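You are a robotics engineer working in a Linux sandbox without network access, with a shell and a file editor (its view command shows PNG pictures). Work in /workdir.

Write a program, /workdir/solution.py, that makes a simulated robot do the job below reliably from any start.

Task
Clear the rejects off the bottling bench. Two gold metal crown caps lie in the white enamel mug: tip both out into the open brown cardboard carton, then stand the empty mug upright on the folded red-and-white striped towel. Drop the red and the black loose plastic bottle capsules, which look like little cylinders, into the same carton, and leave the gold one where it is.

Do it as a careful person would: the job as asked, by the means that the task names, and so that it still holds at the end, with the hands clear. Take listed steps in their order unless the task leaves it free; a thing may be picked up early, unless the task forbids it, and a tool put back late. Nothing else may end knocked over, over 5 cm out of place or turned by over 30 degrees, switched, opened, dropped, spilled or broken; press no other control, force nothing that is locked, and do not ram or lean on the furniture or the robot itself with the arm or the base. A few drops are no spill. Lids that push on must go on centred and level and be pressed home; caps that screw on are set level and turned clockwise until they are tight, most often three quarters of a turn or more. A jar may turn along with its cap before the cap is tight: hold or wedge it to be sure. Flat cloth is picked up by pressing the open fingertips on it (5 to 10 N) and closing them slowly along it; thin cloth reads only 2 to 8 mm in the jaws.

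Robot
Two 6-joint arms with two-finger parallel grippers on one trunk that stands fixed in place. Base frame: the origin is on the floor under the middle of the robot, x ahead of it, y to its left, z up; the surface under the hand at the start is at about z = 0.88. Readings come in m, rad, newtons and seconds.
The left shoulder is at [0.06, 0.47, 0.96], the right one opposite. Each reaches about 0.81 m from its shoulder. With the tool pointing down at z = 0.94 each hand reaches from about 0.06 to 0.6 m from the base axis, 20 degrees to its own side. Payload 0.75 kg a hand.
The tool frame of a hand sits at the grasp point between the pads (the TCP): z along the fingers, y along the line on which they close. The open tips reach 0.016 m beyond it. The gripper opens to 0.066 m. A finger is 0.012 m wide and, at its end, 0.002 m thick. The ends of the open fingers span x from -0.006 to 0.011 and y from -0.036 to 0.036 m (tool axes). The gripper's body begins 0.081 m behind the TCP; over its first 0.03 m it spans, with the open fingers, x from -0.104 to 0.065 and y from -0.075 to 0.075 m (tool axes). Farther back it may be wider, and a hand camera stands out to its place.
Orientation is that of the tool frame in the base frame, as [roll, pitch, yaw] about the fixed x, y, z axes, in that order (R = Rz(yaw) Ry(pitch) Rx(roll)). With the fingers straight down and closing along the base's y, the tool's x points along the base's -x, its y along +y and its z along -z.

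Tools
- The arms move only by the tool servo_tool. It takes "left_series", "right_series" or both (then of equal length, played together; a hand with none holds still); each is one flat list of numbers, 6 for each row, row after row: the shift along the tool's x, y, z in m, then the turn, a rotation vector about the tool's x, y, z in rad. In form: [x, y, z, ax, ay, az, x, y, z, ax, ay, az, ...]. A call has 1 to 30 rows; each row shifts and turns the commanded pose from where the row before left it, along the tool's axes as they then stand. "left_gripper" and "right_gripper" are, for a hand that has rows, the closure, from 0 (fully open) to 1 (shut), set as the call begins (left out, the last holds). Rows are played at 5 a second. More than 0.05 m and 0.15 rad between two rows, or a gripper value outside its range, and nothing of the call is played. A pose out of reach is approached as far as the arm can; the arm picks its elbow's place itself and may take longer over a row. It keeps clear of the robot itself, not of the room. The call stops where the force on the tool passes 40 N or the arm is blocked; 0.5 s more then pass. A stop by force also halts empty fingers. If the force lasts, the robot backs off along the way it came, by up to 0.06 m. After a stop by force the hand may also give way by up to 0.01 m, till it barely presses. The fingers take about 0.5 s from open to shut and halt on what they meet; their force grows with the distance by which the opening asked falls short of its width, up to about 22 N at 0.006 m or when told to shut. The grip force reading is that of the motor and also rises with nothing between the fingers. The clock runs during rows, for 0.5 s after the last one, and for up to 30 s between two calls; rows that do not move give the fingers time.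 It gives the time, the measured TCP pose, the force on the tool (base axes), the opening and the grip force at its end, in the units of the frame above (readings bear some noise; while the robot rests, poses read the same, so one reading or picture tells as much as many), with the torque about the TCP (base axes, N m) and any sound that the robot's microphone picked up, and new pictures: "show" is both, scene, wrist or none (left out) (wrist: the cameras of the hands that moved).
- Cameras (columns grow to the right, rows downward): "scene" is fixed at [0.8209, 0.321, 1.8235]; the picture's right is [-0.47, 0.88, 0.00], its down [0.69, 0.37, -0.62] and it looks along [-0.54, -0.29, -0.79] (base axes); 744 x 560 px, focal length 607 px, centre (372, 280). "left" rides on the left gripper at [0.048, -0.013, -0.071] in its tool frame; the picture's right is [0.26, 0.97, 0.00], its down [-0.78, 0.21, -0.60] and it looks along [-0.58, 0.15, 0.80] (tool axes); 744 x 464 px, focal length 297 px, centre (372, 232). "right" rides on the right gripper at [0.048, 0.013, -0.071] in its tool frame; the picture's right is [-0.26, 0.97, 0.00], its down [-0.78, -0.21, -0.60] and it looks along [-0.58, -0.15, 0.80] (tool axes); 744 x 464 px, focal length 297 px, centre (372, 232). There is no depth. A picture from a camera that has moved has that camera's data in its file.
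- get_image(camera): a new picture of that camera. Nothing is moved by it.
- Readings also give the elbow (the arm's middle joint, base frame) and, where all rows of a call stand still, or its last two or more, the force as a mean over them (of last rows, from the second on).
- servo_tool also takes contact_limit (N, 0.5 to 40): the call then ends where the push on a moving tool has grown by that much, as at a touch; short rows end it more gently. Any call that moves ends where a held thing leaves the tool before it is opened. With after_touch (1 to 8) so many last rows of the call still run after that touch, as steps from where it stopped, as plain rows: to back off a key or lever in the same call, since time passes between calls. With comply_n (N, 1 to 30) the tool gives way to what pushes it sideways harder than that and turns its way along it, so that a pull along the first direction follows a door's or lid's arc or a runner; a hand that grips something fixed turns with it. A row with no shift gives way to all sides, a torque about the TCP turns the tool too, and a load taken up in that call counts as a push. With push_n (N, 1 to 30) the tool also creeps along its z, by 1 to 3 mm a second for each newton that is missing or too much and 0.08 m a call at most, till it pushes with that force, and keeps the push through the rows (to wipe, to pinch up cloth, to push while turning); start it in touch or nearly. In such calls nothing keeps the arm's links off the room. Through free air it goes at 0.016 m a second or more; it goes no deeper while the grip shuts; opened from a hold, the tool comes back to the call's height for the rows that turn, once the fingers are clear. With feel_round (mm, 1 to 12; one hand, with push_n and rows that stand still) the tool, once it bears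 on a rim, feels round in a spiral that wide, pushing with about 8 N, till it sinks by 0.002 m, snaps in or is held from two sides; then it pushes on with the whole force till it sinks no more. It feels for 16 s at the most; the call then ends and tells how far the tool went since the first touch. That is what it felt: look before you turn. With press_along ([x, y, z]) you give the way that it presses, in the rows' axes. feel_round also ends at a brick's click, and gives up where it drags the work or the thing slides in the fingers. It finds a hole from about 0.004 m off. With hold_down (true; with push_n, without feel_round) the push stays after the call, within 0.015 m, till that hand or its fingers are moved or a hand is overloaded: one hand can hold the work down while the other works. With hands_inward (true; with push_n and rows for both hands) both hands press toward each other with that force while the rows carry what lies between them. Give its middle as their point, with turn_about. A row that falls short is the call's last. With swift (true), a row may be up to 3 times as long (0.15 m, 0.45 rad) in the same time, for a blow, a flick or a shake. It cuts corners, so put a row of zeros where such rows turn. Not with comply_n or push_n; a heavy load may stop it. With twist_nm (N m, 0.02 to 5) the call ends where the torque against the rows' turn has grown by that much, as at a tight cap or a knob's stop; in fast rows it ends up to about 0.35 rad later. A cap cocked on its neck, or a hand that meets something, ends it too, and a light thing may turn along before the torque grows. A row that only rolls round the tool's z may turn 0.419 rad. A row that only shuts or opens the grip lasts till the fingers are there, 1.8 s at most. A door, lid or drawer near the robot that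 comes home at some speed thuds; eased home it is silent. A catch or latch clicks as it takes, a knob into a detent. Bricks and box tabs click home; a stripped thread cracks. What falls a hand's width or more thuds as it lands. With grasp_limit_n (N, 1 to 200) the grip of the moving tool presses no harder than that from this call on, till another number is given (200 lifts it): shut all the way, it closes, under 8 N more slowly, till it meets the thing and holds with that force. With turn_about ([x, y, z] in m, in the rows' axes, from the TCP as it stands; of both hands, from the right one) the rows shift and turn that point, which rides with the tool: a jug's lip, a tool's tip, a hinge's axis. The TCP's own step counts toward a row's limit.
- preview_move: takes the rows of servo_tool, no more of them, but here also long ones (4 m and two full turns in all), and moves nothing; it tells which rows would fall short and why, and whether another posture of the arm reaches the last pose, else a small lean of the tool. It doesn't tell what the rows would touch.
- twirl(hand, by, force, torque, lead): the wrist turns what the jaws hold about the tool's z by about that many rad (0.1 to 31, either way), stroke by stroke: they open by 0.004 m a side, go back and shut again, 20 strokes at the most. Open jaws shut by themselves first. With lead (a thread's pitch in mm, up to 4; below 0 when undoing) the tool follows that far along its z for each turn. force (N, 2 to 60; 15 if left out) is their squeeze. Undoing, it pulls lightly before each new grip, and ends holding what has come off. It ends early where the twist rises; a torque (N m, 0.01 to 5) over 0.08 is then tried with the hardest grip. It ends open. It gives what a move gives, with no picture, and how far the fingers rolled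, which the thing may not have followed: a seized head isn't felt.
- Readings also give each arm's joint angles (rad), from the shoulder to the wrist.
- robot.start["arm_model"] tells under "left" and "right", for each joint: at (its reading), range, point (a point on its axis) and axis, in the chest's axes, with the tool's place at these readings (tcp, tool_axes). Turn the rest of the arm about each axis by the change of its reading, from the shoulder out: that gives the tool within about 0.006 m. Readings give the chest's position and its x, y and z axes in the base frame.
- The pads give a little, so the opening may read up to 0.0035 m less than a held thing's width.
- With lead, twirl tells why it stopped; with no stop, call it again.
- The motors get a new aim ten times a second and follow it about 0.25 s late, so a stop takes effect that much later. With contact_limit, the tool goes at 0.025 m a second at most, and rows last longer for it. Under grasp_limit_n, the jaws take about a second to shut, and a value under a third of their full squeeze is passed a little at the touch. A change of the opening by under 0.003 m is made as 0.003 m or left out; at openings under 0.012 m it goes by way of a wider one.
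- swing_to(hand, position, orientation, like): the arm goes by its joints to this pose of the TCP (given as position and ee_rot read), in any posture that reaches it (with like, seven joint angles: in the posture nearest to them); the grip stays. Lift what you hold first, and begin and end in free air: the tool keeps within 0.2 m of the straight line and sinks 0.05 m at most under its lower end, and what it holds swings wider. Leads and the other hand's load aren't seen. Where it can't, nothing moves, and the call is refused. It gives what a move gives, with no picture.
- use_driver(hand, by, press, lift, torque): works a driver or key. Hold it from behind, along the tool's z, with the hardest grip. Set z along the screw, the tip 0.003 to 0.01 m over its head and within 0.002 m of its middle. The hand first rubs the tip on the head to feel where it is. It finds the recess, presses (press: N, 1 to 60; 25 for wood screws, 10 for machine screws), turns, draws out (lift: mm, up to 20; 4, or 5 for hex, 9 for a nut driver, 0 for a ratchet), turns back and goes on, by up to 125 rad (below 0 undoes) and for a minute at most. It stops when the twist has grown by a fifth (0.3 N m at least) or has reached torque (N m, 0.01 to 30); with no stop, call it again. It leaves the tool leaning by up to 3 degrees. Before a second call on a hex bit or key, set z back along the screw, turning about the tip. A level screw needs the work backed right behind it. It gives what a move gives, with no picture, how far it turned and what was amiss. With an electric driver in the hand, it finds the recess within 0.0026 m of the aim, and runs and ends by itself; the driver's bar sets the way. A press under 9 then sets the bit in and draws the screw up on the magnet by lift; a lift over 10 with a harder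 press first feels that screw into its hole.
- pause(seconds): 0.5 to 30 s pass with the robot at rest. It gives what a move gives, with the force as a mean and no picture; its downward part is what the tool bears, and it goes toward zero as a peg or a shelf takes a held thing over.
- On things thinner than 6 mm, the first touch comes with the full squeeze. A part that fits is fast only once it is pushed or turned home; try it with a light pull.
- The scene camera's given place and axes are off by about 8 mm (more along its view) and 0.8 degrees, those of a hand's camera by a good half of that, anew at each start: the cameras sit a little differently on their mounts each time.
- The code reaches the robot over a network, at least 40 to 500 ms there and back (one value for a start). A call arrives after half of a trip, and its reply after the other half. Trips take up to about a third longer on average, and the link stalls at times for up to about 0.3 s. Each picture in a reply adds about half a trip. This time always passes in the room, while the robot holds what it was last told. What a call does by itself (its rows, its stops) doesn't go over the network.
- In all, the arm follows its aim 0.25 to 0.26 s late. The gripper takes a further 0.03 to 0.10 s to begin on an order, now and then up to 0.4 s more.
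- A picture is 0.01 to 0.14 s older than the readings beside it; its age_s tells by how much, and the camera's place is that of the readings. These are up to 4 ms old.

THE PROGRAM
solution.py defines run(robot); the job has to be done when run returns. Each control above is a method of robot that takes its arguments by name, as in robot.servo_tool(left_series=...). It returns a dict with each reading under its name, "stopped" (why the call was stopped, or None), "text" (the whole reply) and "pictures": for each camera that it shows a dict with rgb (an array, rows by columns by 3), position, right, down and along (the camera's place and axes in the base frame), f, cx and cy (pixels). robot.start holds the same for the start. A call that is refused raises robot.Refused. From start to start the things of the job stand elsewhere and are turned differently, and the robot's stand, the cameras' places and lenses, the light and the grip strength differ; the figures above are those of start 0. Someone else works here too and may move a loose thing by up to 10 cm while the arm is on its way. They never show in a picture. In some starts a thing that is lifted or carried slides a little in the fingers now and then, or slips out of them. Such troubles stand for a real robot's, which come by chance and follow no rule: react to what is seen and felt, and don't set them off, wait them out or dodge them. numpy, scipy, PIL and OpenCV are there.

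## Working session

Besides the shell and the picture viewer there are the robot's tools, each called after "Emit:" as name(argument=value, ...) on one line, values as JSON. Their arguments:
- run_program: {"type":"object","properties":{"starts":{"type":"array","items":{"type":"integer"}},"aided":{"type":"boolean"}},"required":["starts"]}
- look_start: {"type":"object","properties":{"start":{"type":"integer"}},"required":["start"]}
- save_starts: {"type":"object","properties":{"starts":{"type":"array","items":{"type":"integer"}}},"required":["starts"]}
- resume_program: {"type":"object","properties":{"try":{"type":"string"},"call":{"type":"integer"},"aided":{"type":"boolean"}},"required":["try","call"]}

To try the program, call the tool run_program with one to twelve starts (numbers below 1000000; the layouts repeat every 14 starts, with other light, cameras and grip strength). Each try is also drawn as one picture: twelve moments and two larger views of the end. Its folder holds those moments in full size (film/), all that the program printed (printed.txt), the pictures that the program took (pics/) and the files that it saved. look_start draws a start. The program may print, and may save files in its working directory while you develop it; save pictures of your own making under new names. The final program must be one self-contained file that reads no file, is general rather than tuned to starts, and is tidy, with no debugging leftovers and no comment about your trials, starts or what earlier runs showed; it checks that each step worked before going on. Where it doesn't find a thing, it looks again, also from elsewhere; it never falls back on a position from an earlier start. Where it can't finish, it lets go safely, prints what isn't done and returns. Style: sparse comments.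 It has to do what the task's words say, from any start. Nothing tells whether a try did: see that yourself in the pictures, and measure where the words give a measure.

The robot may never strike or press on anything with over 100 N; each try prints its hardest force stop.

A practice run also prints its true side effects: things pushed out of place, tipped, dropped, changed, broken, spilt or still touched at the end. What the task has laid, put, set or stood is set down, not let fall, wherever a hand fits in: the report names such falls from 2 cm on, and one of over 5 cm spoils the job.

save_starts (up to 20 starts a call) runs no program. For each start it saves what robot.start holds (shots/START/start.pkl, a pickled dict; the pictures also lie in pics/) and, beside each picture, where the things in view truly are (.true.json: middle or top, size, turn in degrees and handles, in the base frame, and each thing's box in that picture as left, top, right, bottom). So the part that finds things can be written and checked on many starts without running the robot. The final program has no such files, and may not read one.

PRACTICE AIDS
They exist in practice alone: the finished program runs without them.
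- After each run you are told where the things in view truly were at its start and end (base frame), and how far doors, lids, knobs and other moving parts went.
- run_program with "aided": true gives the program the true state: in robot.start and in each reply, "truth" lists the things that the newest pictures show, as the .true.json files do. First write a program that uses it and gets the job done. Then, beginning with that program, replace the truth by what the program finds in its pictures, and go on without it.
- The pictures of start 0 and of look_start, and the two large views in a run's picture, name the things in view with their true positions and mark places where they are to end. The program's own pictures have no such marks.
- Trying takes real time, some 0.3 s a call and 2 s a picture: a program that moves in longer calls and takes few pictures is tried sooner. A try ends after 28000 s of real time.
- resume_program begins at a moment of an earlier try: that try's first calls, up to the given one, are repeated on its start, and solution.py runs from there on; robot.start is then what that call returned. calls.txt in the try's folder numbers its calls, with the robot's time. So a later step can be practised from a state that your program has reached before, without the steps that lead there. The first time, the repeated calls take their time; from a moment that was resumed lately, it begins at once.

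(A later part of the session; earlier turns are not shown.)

```bash
cd /workdir; ls dev; cat dev/build.sh; wc -l dev/p*.py; cat dev/p1_head.py dev/p2_vis.py
```

```text
audit.py
base0.py
build.sh
data.py
dbg.py
e1.py
e2.py
ed.py
jumps.py
lib.py
p1_head.py
p2_vis.py
p2_wfit.py
p3_kin.py
p4_arm.py
p5_room.py
p6_job.py
runs.py
show.py
t_b2.py
t_bot.py
t_bs.py
t_c1.py
t_c2.py
t_c3.py
t_c4.py
t_close.py
t_col.py
t_d.py
t_fing.py
t_h.py
t_lay.py
t_m.py
t_mv.py
t_plan.py
t_plate.py
t_plate2.py
t_plate3.py
t_plate4.py
t_scene.py
t_tip.py
#!/bin/bash
cd /workdir
if [ "$1" = final ]; then cat dev/p[0-9]_*.py | grep -v 'print("~' > solution.py; else cat dev/p[0-9]_*.py dev/dbg.py $2 > solution.py; fi
python3 -m py_compile solution.py; wc -l solution.py
   99 dev/p1_head.py
  329 dev/p2_vis.py
  169 dev/p2_wfit.py
   97 dev/p3_kin.py
   80 dev/p4_arm.py
  144 dev/p5_room.py
  347 dev/p6_job.py
 1265 total
"""Clear the rejects off the bottling bench.

The right hand tips the mug out over the carton and stands it on the towel; the left hand
drops the red and the black capsule into the carton. Things are found roughly with the
scene camera and then measured against the fingers with the hand cameras.
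"""
from collections import namedtuple
from contextlib import suppress
from itertools import product

import cv2
import numpy as np
from scipy import ndimage
from scipy.optimize import least_squares
from scipy.spatial.transform import Rotation

BENCH, BENCH_EDGE = 0.88, 0.2
MUG_RADIUS, MUG_HEIGHT = 0.0425, 0.079
CARTON_HALF, CARTON_TOP = np.array([0.12, 0.085]), BENCH + 0.11
TOWEL_HALF, TOWEL_TOP = 0.079, BENCH + 0.017
CAPSULE_RADIUS, CAPSULE_HEIGHT = 0.0175, 0.05
# Outlines of the bottles as (height, radius).
BOTTLES = (
    np.array([[0, 0.0375], [0.185, 0.0375], [0.23, 0.016], [0.30, 0.015]]),
    np.array([[0, 0.031], [0.125, 0.031], [0.185, 0.015], [0.23, 0.013]]),
)
# The robot's base plate (x, y and z limits) and the corners of a shut finger (tool frame).
PLATE = ((-0.240, 0.176), (-0.601, 0.601), (0.834,))
FINGER = np.array([[8, 0.5, 16], [-2, 0.5, 16], [4, 2, 16], [25, 2, -50], [-16.5, 3, -50], [22, 30, -50],
                   [-20, 25, -50], [25, 2, -85], [-25, 2, -85], [22, 45, -85], [-25, 45, -85]]) / 1000
FULL_OPENING, SHUT = 0.066, 0.0012
# Where the middles of the mug's rim and of a capsule are held, in the tool frame.
RIM_IN_HAND, CAPSULE_IN_HAND = np.array([0.003, -0.04, -0.016]), np.array([0.003, 0, 0.006])
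RIM_OPENING = 0.046
# How far beyond the mug's lip the caps land.
THROW = 0.015
# Parts of the bench (x and y limits) that each hand works on, that both reach, and where bottles matter.
LEFT_AREA, RIGHT_AREA = (0.22, 0.68, -0.2, 0.66), (0.22, 0.68, -0.72, 0.2)
CARTON_AREA, BOTTLE_AREA = (0.24, 0.66, -0.3, 0.4), (0.3, 0.76, -0.45, 0.75)
UP = np.array([0.0, 0.0, 1.0])
rad = np.radians
norm = np.linalg.norm

Box = namedtuple("Box", "xy yaw score")
Bottle = namedtuple("Bottle", "xy outline")
Capsule = namedtuple("Capsule", "middle axis score")
Mug = namedtuple("Mug", "rim axis handle")
Post = namedtuple("Post", "xy radius top")


def at(xy, z):
    xy = np.asarray(xy, float)[..., :2]
    return np.concatenate([xy, np.broadcast_to(z, xy.shape[:-1])[..., None]], -1)


def heading(angle):
    return np.stack([np.cos(angle), np.sin(angle), np.zeros_like(angle)], -1)


def wrap(angle):
    return (angle + np.pi) % (2 * np.pi) - np.pi


def turn(angle):
    c, s = np.cos(angle), np.sin(angle)
    return np.array([[c, -s, 0], [s, c, 0], [0, 0, 1.0]])


def depth_inside(box, half, xy):
    """How far inside a box's outline these places lie; negative outside it."""
    beyond = np.abs((xy[..., :2] - box.xy) @ turn(box.yaw)[:2, :2]) - half
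    return -norm(np.maximum(beyond, 0), axis=-1) - np.minimum(beyond.max(-1), 0)


def around(xy, reach):
    return xy[0] - reach, xy[0] + reach, xy[1] - reach, xy[1] + reach


def grid(area, step):
    xs, ys = np.arange(area[0], area[1], step), np.arange(area[2], area[3], step)
    return np.stack(np.meshgrid(xs, ys, indexing="ij"), -1)


def peaks(score, size, count):
    top = np.argwhere(score == ndimage.maximum_filter(score, size))
    return [tuple(i) for i in top[np.argsort(-score[tuple(top.T)])[:count]]]


def ramp(value, low, high):
    return np.clip((value - low) / (high - low), 0, 1)


def circle(middle, radius, axis=UP, count=32):
    u = np.cross(axis, [0.6, 0.0, 0.8] if abs(axis[2]) > 0.95 else UP)
    u /= norm(u)
    t = np.arange(count)[:, None] * 2 * np.pi / count
    return middle + radius * (np.cos(t) * u + np.sin(t) * np.cross(axis, u))


class View:
    """A picture with its camera; colours are logarithms relative to the bench top's."""

    def __init__(self, picture, bench_colour=None):
        self.origin = np.array(picture["position"], float)
        self.axes = np.array([picture[k] for k in ("right", "down", "along")], float)
        self.f, self.middle = picture["f"], np.array([picture["cx"], picture["cy"]]) - 0.5
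        rgb = cv2.GaussianBlur(np.asarray(picture["rgb"], np.float32), (0, 0), 0.7)
        self.close = self.origin[2] < BENCH + 0.5
        self.free = np.ones(rgb.shape[:2], np.float32)
        if bench_colour is None:
            top = at(grid((0.25, 0.7, -0.7, 0.7), 0.01), BENCH)
            seen = self.pick(rgb, top)[self.pick(self.free, top) > 0.99]
            bench_colour = np.median(seen[seen[:, 1] >= 0.7 * np.percentile(seen[:, 1], 85)], axis=0)
        self.bench_colour = bench_colour
        self.colour = np.log((rgb / bench_colour + 0.06) / 1.06).astype(np.float32)
        r, g, b = cv2.split(self.colour)
        self.light, self.red, self.blue = g, r - g, b - g

    def project(self, points):
        q = (points - self.origin) @ self.axes.T
        return np.where(q[..., 2:] > 0.005, q[..., :2] / np.maximum(q[..., 2:], 0.005) * self.f + self.middle, -1e4)

    def ray(self, pixel):
        return np.append((np.asarray(pixel) - self.middle) / self.f, 1) @ self.axes

    def depth(self, point):
        return (point - self.origin) @ self.axes[2]

    @staticmethod
    def sample(image, pixels):
        flat = pixels.reshape(-1, 2).astype(np.float32)
        rows = np.pad(flat, ((0, -len(flat) % 1024), (0, 0))).reshape(-1, 1024, 2)
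        values = cv2.remap(image, rows, None, cv2.INTER_LINEAR, borderMode=cv2.BORDER_CONSTANT)
        return values.reshape(-1, *image.shape[2:])[:len(flat)].reshape(pixels.shape[:-1] + image.shape[2:])

    def pick(self, image, points):
        return self.sample(image, self.project(points))

    def cover(self, points):
        mask = np.zeros(self.free.shape, np.uint8)
        pixels = self.project(points[self.depth(points) > 0.005])
        if len(pixels) > 2:
            cv2.fillConvexPoly(mask, cv2.convexHull(np.round(pixels).astype(np.int32)), 1)
        return mask > 0

    def hide(self, points):
        self.free[self.cover(points)] = 0

    def hide_balls(self, middles, radii):
        for pixel, depth, radius in zip(self.project(middles), self.depth(middles), radii):
            if depth > 0.2:
                cv2.circle(self.free, (int(pixel[0]), int(pixel[1])), int(1.1 * self.f * radius / depth) + 1, 0, -1)

    def mean(self, image, points, unseen=0.0):
        """Mean over the last axis of points, of what is in sight; with the share in sight."""
        pixels = self.project(points)
        weight = self.sample(self.free, pixels)
        total = (self.sample(image, pixels) * weight).sum(-1)
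        share = weight.mean(-1)
        return (total / weight.shape[-1] + unseen * 0.02) / (share + 0.02), share


def enamel(view):
    return np.float32(ramp(view.blue, 0.0, 0.1) * ramp(view.light, -1.0, -0.7) * ramp(view.red, 0.14, 0.04))


def find_mug(view, area):
    """The dark ring of the rim around a white inside: (middle of the rim, score)."""
    step, pad = 0.002, 28
    places = grid(np.add(area, np.array([-1, 1, -1, 1]) * pad * step), step)
    spokes = heading(np.arange(40) * np.pi / 20)[:, :2]
    white = enamel(view)
    best = None, 0.0

    def moved(image, offset):
        i, j = np.round(offset / step).astype(int) + pad
        return image[i:i + image.shape[0] - 2 * pad, j:j + image.shape[1] - 2 * pad]

    for rise in (-0.016, -0.008, 0, 0.008, 0.016) if view.close else (0,):
        plane = at(places, (BENCH + TOWEL_TOP) / 2 + MUG_HEIGHT + rise)
        free, shade, pale = (view.pick(image, plane) for image in (view.free, view.colour, white))
        darkest, lightest = ndimage.minimum_filter(shade[..., 0], 3), ndimage.maximum_filter(shade[..., 0], 2)
        ring = inside = seen = 0
        for spoke in spokes:
            rim, weight = moved(darkest, spoke * MUG_RADIUS), moved(free, spoke * MUG_RADIUS)
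            inner, outer = (ramp(moved(lightest, spoke * (MUG_RADIUS + d)) - rim, 0.04, 0.5 if view.close else 0.22)
                            for d in (-0.005, 0.006))
            ring = ring + weight * inner * (0.4 + 0.6 * outer)
            inside = inside + weight * moved(pale, spoke * (MUG_RADIUS - 0.009))
            seen = seen + weight
        score = ring * inside / np.maximum(seen, 0.6 * len(spokes)) ** 2
        index = np.unravel_index(score.argmax(), score.shape)
        if score[index] > best[1]:
            best = moved(plane, np.zeros(2))[index], float(score[index])
    return best


def mug_points(rim, radius=MUG_RADIUS + 0.002):
    return np.concatenate([circle(rim - depth * UP, radius) for depth in (0, MUG_HEIGHT)])


def find_handle(view, rim):
    """The direction in which white enamel sticks out of the mug, or might do so unseen."""
    spokes = heading(rad(np.arange(0, 360, 5)))
    wall = np.median(view.pick(view.blue, circle(rim, MUG_RADIUS - 0.006)))
    white = np.float32(enamel(view) * ramp(view.blue, 0.4 * wall, 0.8 * wall) * ~view.cover(mug_points(rim)))
    score = view.mean(white, rim - 0.008 * UP + spokes[:, None] * np.linspace(0.05, 0.07, 6)[:, None], 0.3)[0]
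    score -= 0.4 * (np.roll(score, 5) + np.roll(score, -5))
    return spokes[ndimage.uniform_filter1d(score, 3, mode="wrap").argmax()]


def gold_share(view, rim):
    """How much of the mug's mouth, seen from above, shows gold."""
    mouth = view.cover(circle(rim, MUG_RADIUS - 0.004)) & (view.free > 0)
    white = np.percentile(view.blue[mouth], 75)
    return float(((view.blue < white - 0.25) & (view.light > -1.3))[mouth].mean())


def box_points(box, half, top):
    corners = box.xy + (np.array([[1, 1], [1, -1], [-1, -1], [-1, 1]]) * half) @ turn(box.yaw)[:2, :2].T
    return np.concatenate([at(corners, BENCH), at(corners, top)])


def box_edges(xy, yaw, half, count):
    """Points along the four sides of a rectangle, and their outward normals."""
    t = np.linspace(-0.92, 0.92, count)
    one = np.ones(count)
    local = np.concatenate([np.c_[one, t], np.c_[-one, t], np.c_[t, one], np.c_[t, -one]]) * half
    normal = np.repeat([[1, 0], [-1, 0], [0, 1], [0, -1]], count, axis=0)
    spin = turn(yaw)[:2, :2]
    return xy + local @ spin.T, normal @ spin.T


def carton_score(view, xy, yaw):
    """How well the rim, the foot and the colour of a carton at these places fit the picture."""
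    offset, normal = box_edges(np.zeros(2), yaw, CARTON_HALF - 0.001, 16)
    points = xy[..., None, :] + offset

    def step(z, a, b):
        first, second = (view.pick(view.colour, at(points + normal * d, z)) for d in (a, b))
        return first - second

    facing = ((view.origin[:2] - points) * normal).sum(-1) > 0.1
    inner, outer = step(CARTON_TOP, 0, -0.005), step(CARTON_TOP, 0, 0.005)
    line = ramp(np.minimum(inner[..., 1], np.where(facing, outer[..., 1], 1)), 0, 0.2)
    border = ramp(norm(inner - outer, axis=-1), 0.04, 0.35)
    rim = np.where(facing, 0.7 * line + 0.3 * border, 0.4 * line + 0.6 * border)
    foot = ramp(step(BENCH, 0.005, -0.005)[..., 2], 0.03, 0.35)
    weights = [view.pick(view.free, at(points, CARTON_TOP)), 0.6 * facing * view.pick(view.free, at(points, BENCH))]
    edges = ((rim * weights[0] + foot * weights[1]).sum(-1) + 2) / ((weights[0] + weights[1]).sum(-1) + 10)
    inside = np.concatenate([offset * 0.92, offset[::2] * 0.6])
    brown = ramp(view.blue, 0.0, -0.08) * ramp(view.light, -1.8, -1.4) * ramp(view.red, 0.7, 0.5)
    return edges * ramp(view.mean(brown, at(xy[..., None, :] + inside, CARTON_TOP), 0.3)[0], 0.1, 0.75)


def find_carton(view, area):
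    middle = np.array([area[0] + area[1], area[2] + area[3]]) / 2
    reach = np.hypot(area[1] - area[0], area[3] - area[2]) / 2 + 0.13
    local = grid(around((0, 0), reach), 0.003)
    brown = ramp(view.blue, 0.0, -0.08) * ramp(view.light, -1.8, -1.4)
    a, b = np.round(CARTON_HALF / 0.003).astype(int)
    guesses = []
    for yaw in rad(np.arange(0, 180, 3)):
        places = middle + local @ turn(yaw)[:2, :2].T
        pixels = view.project(at(places, CARTON_TOP))
        colour, free = view.sample(view.colour, pixels), view.sample(view.free, pixels)
        score = 0
        for axis, (across, along) in enumerate(((a, b), (b, a))):
            edge = ramp(norm(np.diff(colour, axis=axis, prepend=0), axis=-1), 0.03, 0.25) * free + 0.35 * (1 - free)
            edge = ndimage.uniform_filter1d(ndimage.maximum_filter1d(edge, 2, axis), 2 * along, 1 - axis)
            score = score + np.roll(edge, across, axis) + np.roll(edge, -across, axis)
        filled = ndimage.uniform_filter(view.sample(brown, pixels) * free + 0.5 * (1 - free), (2 * a, 2 * b))
        inside = (places > area[::2]).all(-1) & (places < area[1::2]).all(-1)
        score = score * ramp(filled, 0.1, 0.6) * inside
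        guesses += [(score[i], places[i], yaw) for i in peaks(score, 7, 2)]
    guesses.sort(key=lambda guess: -guess[0])
    best = Box(middle, 0.0, 0.0)
    for _, xy, yaw in guesses[:8]:
        for spread, span in ((0.003, 1.5), (0.001, 0.5)):
            places = xy + grid(around((0, 0), 2 * spread + 1e-6), spread).reshape(-1, 2)
            yaws = yaw + rad([-span, 0, span])
            scores = np.array([carton_score(view, places, y) for y in yaws])
            i, j = np.unravel_index(scores.argmax(), scores.shape)
            xy, yaw = places[j], yaws[i]
        if scores[i, j] > best.score:
            best = Box(xy, yaw, float(scores[i, j]))
    return best


def towel_signs(view, places):
    """+1 where the view shows striped cloth at these places, -1 where it shows bare bench."""
    plane = at(places, TOWEL_TOP)
    free, light = view.pick(view.free, plane) > 0.99, view.pick(view.light, plane)
    red = (view.pick(view.red, plane) > 0.45) & (view.pick(view.blue, plane) > 0.0) & (light > -2) & free
    red = ndimage.binary_opening(red, np.ones((2, 2)))
    disc = cv2.getStructuringElement(cv2.MORPH_ELLIPSE, (13, 13))
    cloth = cv2.morphologyEx(red.astype(np.uint8), cv2.MORPH_CLOSE, disc) > 0
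    white = (view.pick(view.blue, plane) > 0.1) & (light > -0.3)
    bare = ~cloth & ~white & (light > -0.8) & (view.pick(view.red, plane) < 0.2)
    return (cloth.astype(np.float32) - bare) * free


def find_towel(view, area):
    """The square that best holds the stripes; its score is the share of it that was seen."""
    middle = np.array([area[0] + area[1], area[2] + area[3]]) / 2
    reach = np.hypot(area[1] - area[0], area[3] - area[2]) / 2 + 0.12
    local = grid(around((0, 0), reach), 0.002)
    signs = towel_signs(view, middle + local)
    best = Box(middle, 0.0, 0.0)
    for yaw in rad(np.arange(0, 90, 3)):
        offsets = local @ turn(yaw)[:2, :2].T
        turned = view.sample(signs, (offsets[..., ::-1] + reach) / 0.002)
        places = middle + offsets
        inside = (places > area[::2]).all(-1) & (places < area[1::2]).all(-1)
        score = ndimage.uniform_filter(turned, round(TOWEL_HALF / 0.001)) * inside
        if score.max() > best.score:
            best = Box(places[score > score.max() - 0.004].mean(0), yaw, float(score.max()))
    return best


def capsule_signs(view, colour):
    """Where the picture has the colour of the capsule's lit top, and of any part of it."""
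    if colour == "gold":
        return [np.float32(ramp(view.blue, -0.2, -0.35) * ramp(view.red, 0.25, 0.15))] * 2
    if colour == "red":
        top, side = ramp(view.red, 0.14, 0.28), ramp(view.red, 0.5, 0.65)
    else:
        top = ramp(view.light, -0.1, -0.3) * ramp(view.red, 0.14, 0.05)
        side = ramp(view.light, -1.0, -1.5) * ramp(view.red, 0.6, 0.45)
    top = top * ramp(view.blue, 0.0, 0.1)
    return np.float32(top), np.float32(np.maximum(top, side))


def resting(xy, axis):
    """The middle of a capsule that stands or lies here."""
    return at(xy, BENCH + (CAPSULE_HEIGHT / 2 if axis[2] else CAPSULE_RADIUS))


def capsule_points(middle, axis, grow=0.0, count=24):
    ends = [middle + axis * side * (CAPSULE_HEIGHT / 2 + grow) for side in (-1, 1)]
    return np.concatenate([circle(end, CAPSULE_RADIUS + grow, axis, count) for end in ends])


def slide_capsule(view, signs, middle, axis, reach):
    """Slides the capsule's silhouette across the picture: (ray to the best place, score)."""
    body, wide = (view.cover(capsule_points(middle, axis, grow)) for grow in (0, 0.008))
    if not body.any():
        return view.ray(view.project(middle)), 0.0
    margin = int(reach * view.f / view.depth(middle)) + 1
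    rows, columns = ndimage.find_objects(wide.astype(np.uint8))[0]
    window = slice(rows.start, rows.stop + 2 * margin), slice(columns.start, columns.stop + 2 * margin)
    free, sign = (np.pad(image, margin)[window] for image in (view.free, signs))
    shares = []
    for mask in (body, wide & ~body):
        kernel = np.float32(mask[rows, columns] / max(mask.sum(), 1))
        seen = cv2.matchTemplate(free, kernel, cv2.TM_CCORR)
        shares.append(cv2.matchTemplate(sign * free, kernel, cv2.TM_CCORR) / np.maximum(seen, 0.7))
    _, score, _, corner = cv2.minMaxLoc(shares[0] - shares[1])
    return view.ray(view.project(middle) + corner - margin), score


def find_capsules(view, colour, area):
    """Patches of this colour that are the shape of a capsule, standing or lying, best first."""
    top, signs = capsule_signs(view, colour)
    places = at(grid(area, 0.004), BENCH + 0.02)
    core = view.mean(signs, places[..., None, :] + circle(0, 0.009, view.axes[2], 8))[0]
    halo = view.mean(signs, places[..., None, :] + circle(0, 0.042, view.axes[2], 16), 0.5)[0]
    rough = ndimage.uniform_filter(core - halo, 3)
    found = []
    for index in (index for index in peaks(rough, 11, 5) if rough[index] > 0.15):
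        options = []
        for axis in [UP, *heading(rad(np.arange(0, 180, 15)))]:
            middle = resting(places[index], axis)
            ray, score = slide_capsule(view, signs, middle, axis, 0.02)
            options.append(Capsule(view.origin + ray * (middle[2] - view.origin[2]) / ray[2], axis, score + 0.06 * axis[2]))
        best = max(options, key=lambda capsule: capsule.score)
        if not view.close:
            body = view.cover(capsule_points(best.middle, best.axis)) & (view.free > 0)
            best = best._replace(score=best.score * ramp(top[body].sum() / max(body.sum(), 1), 0.02, 0.15))
        if all(norm(best.middle - other.middle) > 0.02 for other in found):
            found.append(best)
    return sorted(found, key=lambda capsule: -capsule.score)[:3]


def bottle_points(bottle, grow=0.0):
    return np.concatenate([circle(at(bottle.xy, BENCH + h), r + grow, count=12) for h, r in bottle.outline])


def bottle_scores(view, glass, places, outline):
    """Long, dark, brownish bodies with an edge on both sides and a foot on the bare bench."""
    body, radius = outline[1]
    heights = np.linspace(0, body, 10)[:, None] * UP
    core, seen = view.mean(glass, places[..., None, :] + heights)
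    likely, score = (core > 0.55) & (seen > 0.3), np.zeros(core.shape)
    if not likely.any():
        return score
    feet = places[likely][:, None, :]
    facing = np.arctan2(view.origin[1] - feet[..., 1], view.origin[0] - feet[..., 0])
    arc = np.linspace(-1.2, 1.2, 10)
    parts = []
    for angle, lift in ((arc, 0), (np.pi / 2, heights), (-np.pi / 2, heights), (np.pi + arc, body * UP)):
        inner, outer = (feet + lift + heading(facing + angle) * (radius + d) for d in (-0.006, 0.005))
        seen = view.pick(view.free, outer)
        edge = ramp(view.pick(view.light, outer) - view.pick(view.light, inner), 0.04, 0.25)
        if angle is arc:
            edge *= ramp(view.pick(view.light, outer), -0.6, -0.35)
        parts.append((edge * seen + 0.45 * (1 - seen)).mean(-1))
    foot, left, right, shoulder = parts
    score[likely] = core[likely] * np.sqrt(foot) * (left + right + np.minimum(left, right) + shoulder) / 4
    return score * np.sqrt(radius / BOTTLES[1][0, 1])


def find_bottles(view):
    """The bottles, which are then hidden in the view."""
    glass = np.float32(ramp(view.light, -0.08, -0.4) * ramp(view.blue, 0.2, 0.05))
    places, bottles = at(grid(BOTTLE_AREA, 0.004), BENCH), []
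    while len(bottles) < 7:
        scores = np.array([bottle_scores(view, glass, places, outline) for outline in BOTTLES])
        for bottle in bottles:
            scores *= norm(places[..., :2] - bottle.xy, axis=-1) > 0.06
        kind, i, j = np.unravel_index(scores.argmax(), scores.shape)
        if scores[kind, i, j] < 0.4:
            break
        bottles.append(Bottle(places[i, j, :2], BOTTLES[kind]))
        view.hide(bottle_points(bottles[-1], -0.003))
    return bottles
```

```bash
cd /workdir; cat dev/p2_wfit.py dev/p3_kin.py
```

```text
def fit_edges(view, shape, guess, spread, reaches, search):
    """Adjusts the parameters of a convex shape till its silhouette lies on what search finds
    along the normals. Returns them with the share of the visible silhouette that fits."""
    params, share = np.array(guess, float), 0.0
    for reach in reaches:
        corners = view.project(shape(params))
        if (corners == -1e4).any():
            return params, 0.0
        first = cv2.convexHull(np.float32(corners), returnPoints=False).ravel()
        second = np.roll(first, -1)
        sides = corners[second] - corners[first]
        ends = np.append(0, np.cumsum(norm(sides, axis=1)))
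        position = np.interp((np.arange(120) + 0.5) * ends[-1] / 120, ends, np.arange(len(ends)))
        side, blend = position.astype(int), position[:, None] % 1

        def silhouette(values):
            points = shape(values)
            return view.project(points[first[side]] * (1 - blend) + points[second[side]] * blend)

        pixels = silhouette(params)
        normals = sides[side][:, ::-1] * [1, -1] / norm(sides[side], axis=1)[:, None]
        normals *= np.sign(((pixels - pixels.mean(0)) * normals).sum(1))[:, None]
        steps = np.arange(-np.ceil(reach), np.ceil(reach) + 0.1, 0.5)
        probes = pixels[:, None] + normals[:, None] * steps[:, None]
        response = search(probes, normals[:, None]) * (view.sample(view.free, probes) > 0.99)
        best = (response * (1 - 0.4 * (steps / steps[-1]) ** 2)).argmax(1)
        visible = view.sample(view.free, pixels) > 0.99
        weight = ramp(response[np.arange(len(best)), best], 0.2, 1.0) * visible
        edges, start = probes[np.arange(len(best)), best], params

        def misses(values):
            return ((silhouette(values) - edges) * normals).sum(1)

        soft = max(reach / 4, 1.0)
        params = start + spread * least_squares(
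            lambda x: np.append(weight * misses(start + x * spread) / soft, 0.5 * ((start - guess) / spread + x)),
            np.zeros(len(guess)), loss="cauchy").x
        share = float((weight * (np.abs(misses(params)) < max(reach / 2, 1.5))).sum() / max(visible.sum(), 60))
    return params, share


def rising_edge(view, image, width, height):
    return lambda probes, normals: (view.sample(image, probes + normals * width)
                                    - view.sample(image, probes - normals * width)) / height


def true_scene_camera(view):
    """The scene camera's place and axes, corrected by the outline of the robot's own base plate."""
    corners = np.array(np.meshgrid(*PLATE)).reshape(3, -1).T - view.origin

    def moved(values):
        return view.origin + values[:3] + Rotation.from_rotvec(values[3:]).apply(corners)

    plate = ramp(ndimage.gaussian_filter(view.blue - view.red, 1), 0.08, 0.24) * ramp(view.light, -2.4, -1.8)
    search = rising_edge(view, np.float32(1 - plate), 2.5, 0.7)
    values, share = fit_edges(view, moved, np.zeros(6), np.repeat([0.007, rad(0.7)], 3), (26, 14, 7, 4), search)
    if share < 0.35:
        values = np.zeros(6)
    back = Rotation.from_rotvec(-values[3:])
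    return view.origin - back.apply(values[:3]), back.apply(view.axes)


def fit_rim(view, middle, axis=UP, spread=(0.01, 0.01, 0.01, 0.02, 0.02)):
    """The mug's rim, measured closely: (middle, axis, share of the visible rim that fits)."""
    scale = view.f / view.depth(middle)
    width = 0.003 * scale
    shade = cv2.GaussianBlur(view.colour[..., 0], (0, 0), max(0.0008 * scale, 0.5))
    ring = circle(0, MUG_RADIUS, axis, 64)

    def tilt(values):
        return Rotation.from_rotvec([*values[3:], 0])

    def search(probes, normals):
        inner, on, outer = (view.sample(shade, probes + normals * width * k) for k in (-1, 0, 1))
        return np.minimum(inner - on, 2 * (outer - on) + 0.2) / 0.5

    values, share = fit_edges(view, lambda values: values[:3] + tilt(values).apply(ring), np.pad(middle, (0, 2)),
                              np.array(spread), np.array([0.01, 0.006, 0.004, 0.003]) * scale, search)
    return values[:3], tilt(values).apply(axis), share


def measure_mug(view, xy, reach):
    """The middle of the rim of a mug that stands near this place; None if there is none."""
    rim, score = find_mug(view, around(xy, reach))
    if score < 0.4:
        return None
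    rim, _, share = fit_rim(view, rim)
    print("~mug", rim, round(score, 2), round(share, 2), view.origin)
    return rim if share > 0.55 else None


def track_mug(view, rim, reach):
    if reach > 0.02:
        return measure_mug(view, rim, reach)
    rim, _, share = fit_rim(view, rim)
    print("~mug", rim, round(share, 2), view.origin)
    return rim if share > 0.45 else None


def fit_pinched_rim(view, middle, axis):
    """The same in the tool frame, for a mug that can only slide and swivel between the pads."""
    middle, swivel = np.array([middle[0], RIM_IN_HAND[1], middle[2]]), np.arctan2(axis[0], -axis[2])
    fits = [fit_rim(view, middle, np.array([np.sin(angle), 0, -np.cos(angle)]), (0.003, 0.0005, 0.004, 0.004, 0.08))
            for angle in swivel + np.array([0, -0.3, 0.3])]
    return fits[np.argmax([fit[2] for fit in fits] - np.array([0, 0.08, 0.08]))]


def fit_capsule(view, capsule):
    """The capsule, measured closely; its score is the share of the silhouette that fits."""
    scale, lying = view.f / view.depth(capsule.middle), capsule.axis[2] < 0.5
    points = capsule_points(0, capsule.axis)

    def shape(values):
        return values[:3] + Rotation.from_rotvec(values[3:]).apply(points)

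    search = rising_edge(view, np.exp(view.light), max(0.0008 * scale, 1.2), 0.15)
    spread = np.array([0.01, 0.01, 0.01, 0.07, 0.07, 0.3 if lying else 0.01])
    values, share = fit_edges(view, shape, np.pad(capsule.middle, (0, 3)), spread,
                              np.array([0.008, 0.005, 0.003, 0.002]) * scale, search)
    return Capsule(values[:3], turn(values[5]) @ capsule.axis, share)


def measure_capsules(view, colour, xy, reach):
    """The capsules of this colour near this place whose size shows them to rest on the bench."""
    area = np.clip(around(xy, reach), np.repeat(LEFT_AREA[::2], 2), np.repeat(LEFT_AREA[1::2], 2))
    for rough in find_capsules(view, colour, area):
        if rough.score > 0.45:
            capsule = fit_capsule(view, rough)
            print("~" + colour, rough.middle, rough.axis, round(rough.score, 2), capsule.middle, round(capsule.score, 2))
            if capsule.score > 0.75 and abs(capsule.middle[2] - rough.middle[2]) < 0.028:
                yield capsule


def track_capsule(view, colour, middle, axis, reach):
    """The middle of a capsule that is expected close before the camera; None if it isn't there."""
    ray, score = slide_capsule(view, capsule_signs(view, colour)[1], middle, axis, reach)
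    capsule = Capsule(view.origin + ray * view.depth(middle), axis, score)
    for _ in range(2):
        capsule = fit_capsule(view, capsule)
    print("~track", middle, capsule.middle, round(score, 2), round(capsule.score, 2))
    return capsule.middle if score > 0.35 and capsule.score > 0.55 else None


def finger_points(opening, side):
    return (FINGER + [0, opening / 2, 0]) * [1, side, 1]


def mount_error(view, position, axes, opening):
    """How far a hand camera sits from its given place, from where it sees the fingertips."""
    dark = np.float32(ramp(view.colour[..., 0], -0.6, -1.3))
    fingers = [position + finger_points(opening, side) @ axes.T for side in (-1, 1)]
    tips, error = np.array([finger[0] for finger in fingers]), np.zeros(3)
    for reach in (50, 15, 6):
        seen, fits = [], []
        for finger, pixel in zip(fingers, view.project(tips - error)):
            u, v = np.round(pixel).astype(int)
            if not 30 + reach < min(u, v, dark.shape[1] - u, dark.shape[0] - v):
                return None
            model = np.float32(view.cover(finger - error)[v - 25:v + 26, u - 25:u + 26])
            window = dark[v - 25 - reach:v + 26 + reach, u - 25 - reach:u + 26 + reach]
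            _, fit, _, corner = cv2.minMaxLoc(cv2.matchTemplate(window, model, cv2.TM_CCOEFF_NORMED))
            seen.append(pixel + corner - reach)
            fits.append(fit)
        result = least_squares(lambda e: (view.project(tips - e) - seen).ravel(), error, x_scale=0.001)
        error = result.x
    good = min(fits) > 0.8 and np.abs(result.fun).max() < 3 and norm(error) < 0.025
    return axes.T @ error if good else None


def hand_balls(opening):
    """The hand as balls (x, y, z, radius) in the tool frame."""
    finger = ((0.011, 0.002, 0.006), (0.0, 0.003, 0.008), (-0.014, 0.005, 0.011), (-0.03, 0.008, 0.015),
              (-0.048, 0.013, 0.02), (-0.068, 0.018, 0.025))
    balls = [(0.002, side * (opening / 2 + y), z, r) for side in (-1, 1) for z, y, r in finger]
    balls += [(x, y, -0.102, 0.021) for y in np.linspace(-0.085, 0.085, 7) for x in (-0.01, 0.01)]
    balls += [(-0.085, 0, -0.112, 0.033), (-0.045, 0, -0.115, 0.024), (0.052, 0, -0.078, 0.024)]
    balls += [(0, 0, -0.13, 0.04), (0, 0, -0.165, 0.04), (0, 0, -0.2, 0.042)]
    return np.array(balls)


def shifted(pose, shift):
    return pose + np.pad(shift, (0, 3))


class Linkage:
    """An arm's geometry. A pose is (x, y, z, lean outward, lean to the left, roll): the angles
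    count from a tool that points straight down, in the vertical plane through the shoulder."""

    def __init__(self, start, side):
        model = start["arm_model"][side]
        points = np.array(model["point"]) + start["chest position"]
        self.shoulder = points[1]
        upper = points[3] - points[1]
        self.upper, self.fore = norm(upper), norm(points[5] - points[3])
        self.hand = norm(np.array(model["tcp"]) - model["point"][5])
        self.most_slope = np.arctan2(upper[0], upper[2]) + model["range"][1][1] - model["at"][1]
        self.most_bend = model["range"][5][1]

    def bearing(self, point):
        return np.arctan2(point[..., 1] - self.shoulder[1], point[..., 0] - self.shoulder[0])

    def frames(self, poses):
        swing = Rotation.from_rotvec(poses[..., [4, 3, 3]] * [1, -1, 0])
        down = Rotation.from_rotvec([0, np.pi, 0]) * Rotation.from_rotvec(poses[..., 5:] * UP)
        return (Rotation.from_rotvec(self.bearing(poses)[..., None] * UP) * swing * down).as_matrix()

    def pose_of(self, position, frame):
        tip = turn(-self.bearing(position)) @ frame[:, 2]
        pose = np.r_[position, np.arctan2(norm(tip[:2]), -tip[2]) * tip[:2] / max(norm(tip[:2]), 1e-9), 0]
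        rest = self.frames(pose).T @ frame
        pose[5] = np.arctan2(rest[1, 0], rest[0, 0])
        return pose

    def bringing(self, point, target, lean=0.0, roll=0.0, slew=0.0):
        """The pose that brings a point of the tool frame to the target, leaning slew off the plane."""
        pose = np.r_[target, lean * np.cos(slew), lean * np.sin(slew), roll - slew]
        for _ in range(3):
            pose[:3] = target - self.frames(pose) @ point
        return pose

    def joints(self, position, frame):
        wrist = position - frame[..., 2] * self.hand
        line = wrist - self.shoulder
        length = norm(line, axis=-1, keepdims=True)
        along = (length ** 2 + self.upper ** 2 - self.fore ** 2) / (2 * length)
        lift = UP - line * line[..., 2:] / length ** 2
        lift *= np.sqrt(np.maximum(self.upper ** 2 - along ** 2, 0)) / norm(lift, axis=-1, keepdims=True)
        return self.shoulder + line * along / length + lift, wrist

    def reaches(self, poses):
        frames = self.frames(poses)
        elbow, wrist = self.joints(poses[..., :3], frames)
        out = heading(self.bearing(poses))
        slope = np.arctan2(((elbow - self.shoulder) * out).sum(-1), elbow[..., 2] - self.shoulder[2])
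        bend = np.arccos(np.clip(((wrist - elbow) * frames[..., 2]).sum(-1) / self.fore, -1, 1))
        return ((norm(wrist - self.shoulder, axis=-1) < self.upper + self.fore - 0.022)
                & (((wrist - self.shoulder) * out).sum(-1) > 0.08) & (slope < self.most_slope - 0.08)
                & (bend < self.most_bend - 0.1) & ((bend > 0.5) | (np.abs(poses[..., 4]) < 0.02)))

    def raised(self, pose, height, pull):
        """The pose lifted to this height and drawn towards the shoulder, leaning as reach requires."""
        pose = shifted(pose, max(height - pose[2], 0) * UP - pull * heading(self.bearing(pose)))
        options = pose + np.outer(np.arange(0, max(0.9 - pose[3], 0.01), 0.08), np.eye(6)[3])
        reached = self.reaches(options)
        return options[reached.argmax()] if reached.any() else self.drawn_in(options[-1])

    def drawn_in(self, pose):
        """The pose drawn towards the shoulder as far as reach requires."""
        options = pose - np.outer(np.arange(0, 0.25, 0.005), np.pad(heading(self.bearing(pose)), (0, 3)))
        return options[self.reaches(options).argmax()]

    def path(self, poses, pace=1.0):
        steps = [poses[0][None]]
        for first, second in zip(poses, poses[1:]):
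            angle = norm(second[3:] - first[3:]) + abs(self.bearing(second) - self.bearing(first))
            count = int(max(norm(second[:3] - first[:3]) / 0.03, angle / 0.09) / pace) + 1
            steps.append(np.linspace(first, second, count + 1)[1:])
        return np.concatenate(steps)

    def balls(self, position, frame, tool):
        elbow, wrist = self.joints(position, frame)
        links = np.concatenate([np.linspace(wrist, elbow, 8, axis=-2), np.linspace(elbow, self.shoulder, 8, axis=-2)], -2)
        middles = np.concatenate([position[..., None, :] + tool[:, :3] @ frame.swapaxes(-1, -2), links], -2)
        return middles, np.append(tool[:, 3], np.full(16, 0.042))
```

```bash
cd /workdir; cat dev/p4_arm.py dev/p5_room.py
```

```text
class Trouble(Exception):
    """A step didn't work out."""


class Arm(Linkage):
    """One arm with its camera. The soft joints trail their command by what trim makes up for."""

    def __init__(self, robot, side):
        super().__init__(robot.start, side)
        self.robot, self.side = robot, side
        self.held, self.picked_at, self.load = None, None, np.zeros((0, 4))
        self.mount_errors, self.bench_colour = [], None
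        self.read(robot.start)
        self.take_over()
        self.bench_colour = self.view(robot.start["pictures"][side]).bench_colour

    def read(self, reply):
        self.position = np.array(reply[self.side + "_position"])
        self.frame = Rotation.from_euler("xyz", reply[self.side + "_ee_rot"]).as_matrix()
        self.opening = reply[self.side + "_opening"]
        self.push = reply.get(self.side + "_mean force", reply[self.side + "_ft_force"])[2]

    def take_over(self):
        self.pose, self.trim = self.pose_of(self.position, self.frame), np.zeros(3)
        self.command = self.pose.copy()

    def tool(self, opening=None):
        return np.concatenate([hand_balls(self.opening if opening is None else opening), self.load])

    def move(self, *poses, pace=1.0, rest=0, opening=None, **options):
        steps = self.path([self.command, *(shifted(pose, self.trim) for pose in poses)], pace)
        frames = self.frames(steps)
        back = frames[:-1].swapaxes(1, 2)
        rows = [np.r_[frame @ shift, Rotation.from_matrix(frame @ following).as_rotvec()]
                for frame, shift, following in zip(back, np.diff(steps[:, :3], axis=0), frames[1:])]
        rows += [np.zeros(6)] * rest
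        if opening is not None:
            options[self.side + "_gripper"] = float(1 - opening / FULL_OPENING)
        for first in range(0, len(rows), 30):
            options[self.side + "_series"] = np.ravel(rows[first:first + 30]).tolist()
            try:
                reply = self.robot.servo_tool(**options)
            except self.robot.Refused as refusal:
                self.take_over()
                raise Trouble(f"a move was refused ({refusal})") from refusal
            self.read(reply)
            if reply["stopped"] or "out of reach" in reply["text"]:
                self.take_over()
                raise Trouble(f"the {self.side} arm was stopped ({reply['stopped'] or 'out of reach'})")
        self.command = steps[-1]
        if poses:
            self.pose = poses[-1].copy()

    def settle(self, within=0.0025):
        for _ in range(4):
            error = self.pose[:3] - self.position
            if norm(error) < within:
                break
            self.trim = np.clip(self.trim + error, -0.04, 0.04)
            self.move(self.pose, rest=1)

    def grip(self, opening, force=200):
        self.move(rest=6, opening=opening, grasp_limit_n=force)

    def look(self):
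        return self.view(self.robot.get_image(camera=self.side)["pictures"][self.side])

    def view(self, picture):
        if self.opening > 0.055:
            error = mount_error(View(picture, self.bench_colour), self.position, self.frame, self.opening)
            if error is not None:
                self.mount_errors.append(error)
        view = View(picture, self.bench_colour)
        if self.mount_errors:
            view.origin += self.frame @ np.median(self.mount_errors, axis=0)
        for side in (-1, 1):
            view.hide(self.position + finger_points(self.opening, side) @ self.frame.T)
        return view


class Room:
    """What stands on the bench, and motions that keep clear of it."""

    def __init__(self):
        self.carton, self.bottles, self.things = None, [], {}

    def note_bottles(self, view):
        """Takes in the bottles that a view shows, and forgets those that it shows to be gone."""
        heights = np.linspace(0.02, 0.11, 8)[:, None] * UP
        dark = np.float32(view.light < -0.25)
        old = [bottle for bottle in self.bottles if view.mean(dark, at(bottle.xy, BENCH) + heights, 1)[0] > 0.5]
        new = find_bottles(view)
        self.bottles = new + [bottle for bottle in old if all(norm(bottle.xy - other.xy) > 0.06 for other in new)]

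    def gaps(self, arm, poses, tool, droop=0.0):
        """For each pose, the least gap between the arm and each obstacle."""
        middles, radii = arm.balls(poses[:, :3], arm.frames(poses), tool)
        xy, z = middles[..., :2], middles[..., 2] - droop
        posts = [Post(bottle.xy, radius, BENCH + height) for bottle in self.bottles
                 for height, radius in ((0.2, 0.0375), (0.3, 0.02))]
        posts += [post for thing in self.things.values() for post in thing]
        gaps = [np.hypot(np.maximum(norm(xy - post.xy, axis=-1) - post.radius, 0), np.maximum(z - post.top, 0))
                for post in posts]
        gaps.append(z - BENCH + (xy[..., 0] < BENCH_EDGE))
        if self.carton:
            gaps.append(np.hypot(depth_inside(self.carton, CARTON_HALF, xy), np.maximum(z - CARTON_TOP, 0)))
        return (np.array(gaps) - radii).min(-1).T

    def risk(self, gaps):
        berth = np.where(np.arange(gaps.shape[-1]) < 2 * len(self.bottles), 0.018, 0.012)
        return np.exp(-gaps / berth).sum()

    def choose(self, arm, plans, what, opening=None):
        """Of plans (price, poses), the poses with the least price and risk."""
        best, tool = (np.inf, None), arm.tool(opening)
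        for price, poses in sorted(plans, key=lambda plan: plan[0]):
            if price > best[0]:
                break
            steps = arm.path(poses, 0.7)
            if arm.reaches(steps).all():
                gaps = self.gaps(arm, steps, tool).min(0)
                cost = price + self.risk(gaps)
                if gaps.min() > 0 and cost < best[0]:
                    best = cost, poses
        if best[1] is None:
            raise Trouble(f"there is no clear way to {what}")
        return best[1]

    def travel(self, arm, goal, **options):
        routes = [[]]
        for height in (1.05, 1.1, 1.15, 1.2, 1.26):
            for pull in (0, 0.07, 0.14):
                first, second = arm.raised(arm.pose, height, pull), arm.raised(goal, height, pull)
                routes += [[first], [second], [first, second]]
        best, tool = (np.inf, None), arm.tool(max(arm.opening, options.get("opening", 0)))
        for route in routes:
            steps = arm.path([arm.pose, *route, goal])
            price = 0.02 * len(steps)
            if price < best[0] and arm.reaches(shifted(steps[2:-2], arm.trim)).all():
                gaps = self.gaps(arm, steps, tool, droop=0.02)
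                cost = price + self.risk(gaps)
                if (gaps >= np.minimum(gaps[[0, -1]].min(0) - 0.003, 0.005)).all() and cost < best[0]:
                    best = cost, route
        if best[1] is None:
            raise Trouble(f"there is no clear route for the {arm.side} arm")
        arm.move(*best[1], goal, **options)

    def viewpoint(self, arm, target, best_lean, distance):
        """A pose from which the hand camera sees the target beside the fingertips."""
        plans = []
        for lean, roll, back in product(rad(np.arange(0, 51, 10)), rad([0, -30, 30, -60, 60]), (0, 0.06)):
            pose = arm.bringing([-0.02, 0, distance + back], target, lean, roll)
            plans.append((0.3 * abs(lean - best_lean) + 0.1 * abs(roll) + back, [pose]))
        return self.choose(arm, plans, "look at the bench", FULL_OPENING)[0]

    def mug_grasp(self, arm, mug):
        """Poses over and at the rim, with one finger inside the mug."""
        plans = []
        for lean in rad([0, 8, 16]):
            for roll in rad(np.arange(-100, 61, 10)):
                grasp = arm.bringing(RIM_IN_HAND, mug.rim, lean, roll)
                plans.append((3 * lean + 0.15 * abs(roll + 0.3), [arm.raised(grasp, grasp[2] + 0.06, 0), grasp]))
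        return self.choose(arm, plans, "the mug's rim", RIM_OPENING)

    def tipping(self, arm, mug):
        """Poses that tip the mug, hanging under the fingers, so that the caps land in the carton."""
        plans = []
        for offset in grid(around((0, 0), 0.041), 0.02).reshape(-1, 2):
            poses, target = [], self.carton.xy + offset
            for lean in rad(np.arange(85, 156, 10)):
                pose = np.r_[target, 1.15 + 0.06 * ramp(lean, 1.8, 2.4), lean, 0, rad(45)]
                for _ in range(3):
                    frame = arm.frames(pose)
                    axis = frame @ mug.axis
                    down = axis * axis[2] - UP
                    lip = frame @ mug.rim + MUG_RADIUS * down / norm(down)
                    pose[:2] = target - lip[:2] - THROW * axis[:2] / norm(axis[:2])
                poses.append(pose)
                if axis[2] < np.cos(rad(133)):
                    break
            for rise in (0, 0.02, 0.04, 0.07):
                reached = [arm.drawn_in(shifted(pose, rise * UP)) for pose in poses]
                landings = (target + np.subtract(reached, poses)[:, :2])[-4:-1]
                margin = depth_inside(self.carton, CARTON_HALF, landings).min()
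                if margin > 0.03:
                    ready = arm.drawn_in(np.r_[reached[0][:3] + 0.02 * UP, rad(55), 0, rad(45)])
                    plans.append((12 * (CARTON_HALF[1] - margin) + 2 * norm(landings[0] - self.carton.xy) + 4 * rise,
                                  [arm.raised(ready, 0, 0.02), *reached]))
        return self.choose(arm, plans, "tip the mug over the carton")

    def standing(self, arm, mug, foot):
        """Poses over and at the place where the held mug is to stand upright."""
        plans, tilt = [], np.cross(mug.axis, -UP)
        upright = Rotation.from_rotvec(tilt * np.arcsin(norm(tilt)) / max(norm(tilt), 1e-9)).as_matrix()
        for roll in rad(np.arange(-90, 61, 15)):
            frame = arm.frames(np.r_[foot, 0, 0, roll]) @ upright
            pose = arm.pose_of(foot + MUG_HEIGHT * UP - frame @ mug.rim, frame)
            if arm.reaches(pose):
                plans.append((0.15 * abs(roll), [arm.raised(pose, pose[2] + 0.09, 0), shifted(pose, 0.04 * UP)]))
        above, near = self.choose(arm, plans, "stand the mug down")
        return above, shifted(near, -0.04 * UP)

    def capsule_grasp(self, arm, middle, axis):
        """Poses short of the capsule and with the fingers on both sides of it."""
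        plans, along = [], np.arctan2(axis[1], axis[0]) - arm.bearing(middle)
        for slew in rad(np.arange(-90, 91, 15)) if axis[2] else wrap(along + np.array([0, np.pi])):
            for lean in rad(np.arange(0, 51, 10)):
                grasp = arm.bringing(CAPSULE_IN_HAND, middle, lean, slew=slew)
                hover = shifted(grasp, -0.065 * arm.frames(grasp)[:, 2])
                plans.append((0.2 * abs(slew) + 0.3 * abs(lean - 0.45), [hover, grasp, shifted(grasp, 0.05 * UP)]))
        return self.choose(arm, plans, "the capsule", FULL_OPENING)[:2]

    def dropping(self, arm, taken):
        """Poses over and in the carton's mouth, away from the places of earlier drops."""
        plans = []
        for offset in grid(around((0, 0), 0.041), 0.02).reshape(-1, 2):
            xy = self.carton.xy + offset
            price = 3 * norm(offset) + sum(20 * max(0.045 - norm(xy - other), 0) for other in taken)
            for lean, roll, height in product(rad([25, 40]), rad([0, -50, 50]), (0.99, 1.02, 1.05)):
                pose = arm.bringing(CAPSULE_IN_HAND, at(xy, height), lean, roll)
                plans.append((price + 5 * height + 0.2 * (lean + abs(roll)), [arm.raised(pose, 1.08, 0), pose]))
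        return self.choose(arm, plans, "the carton", 0.06)
```

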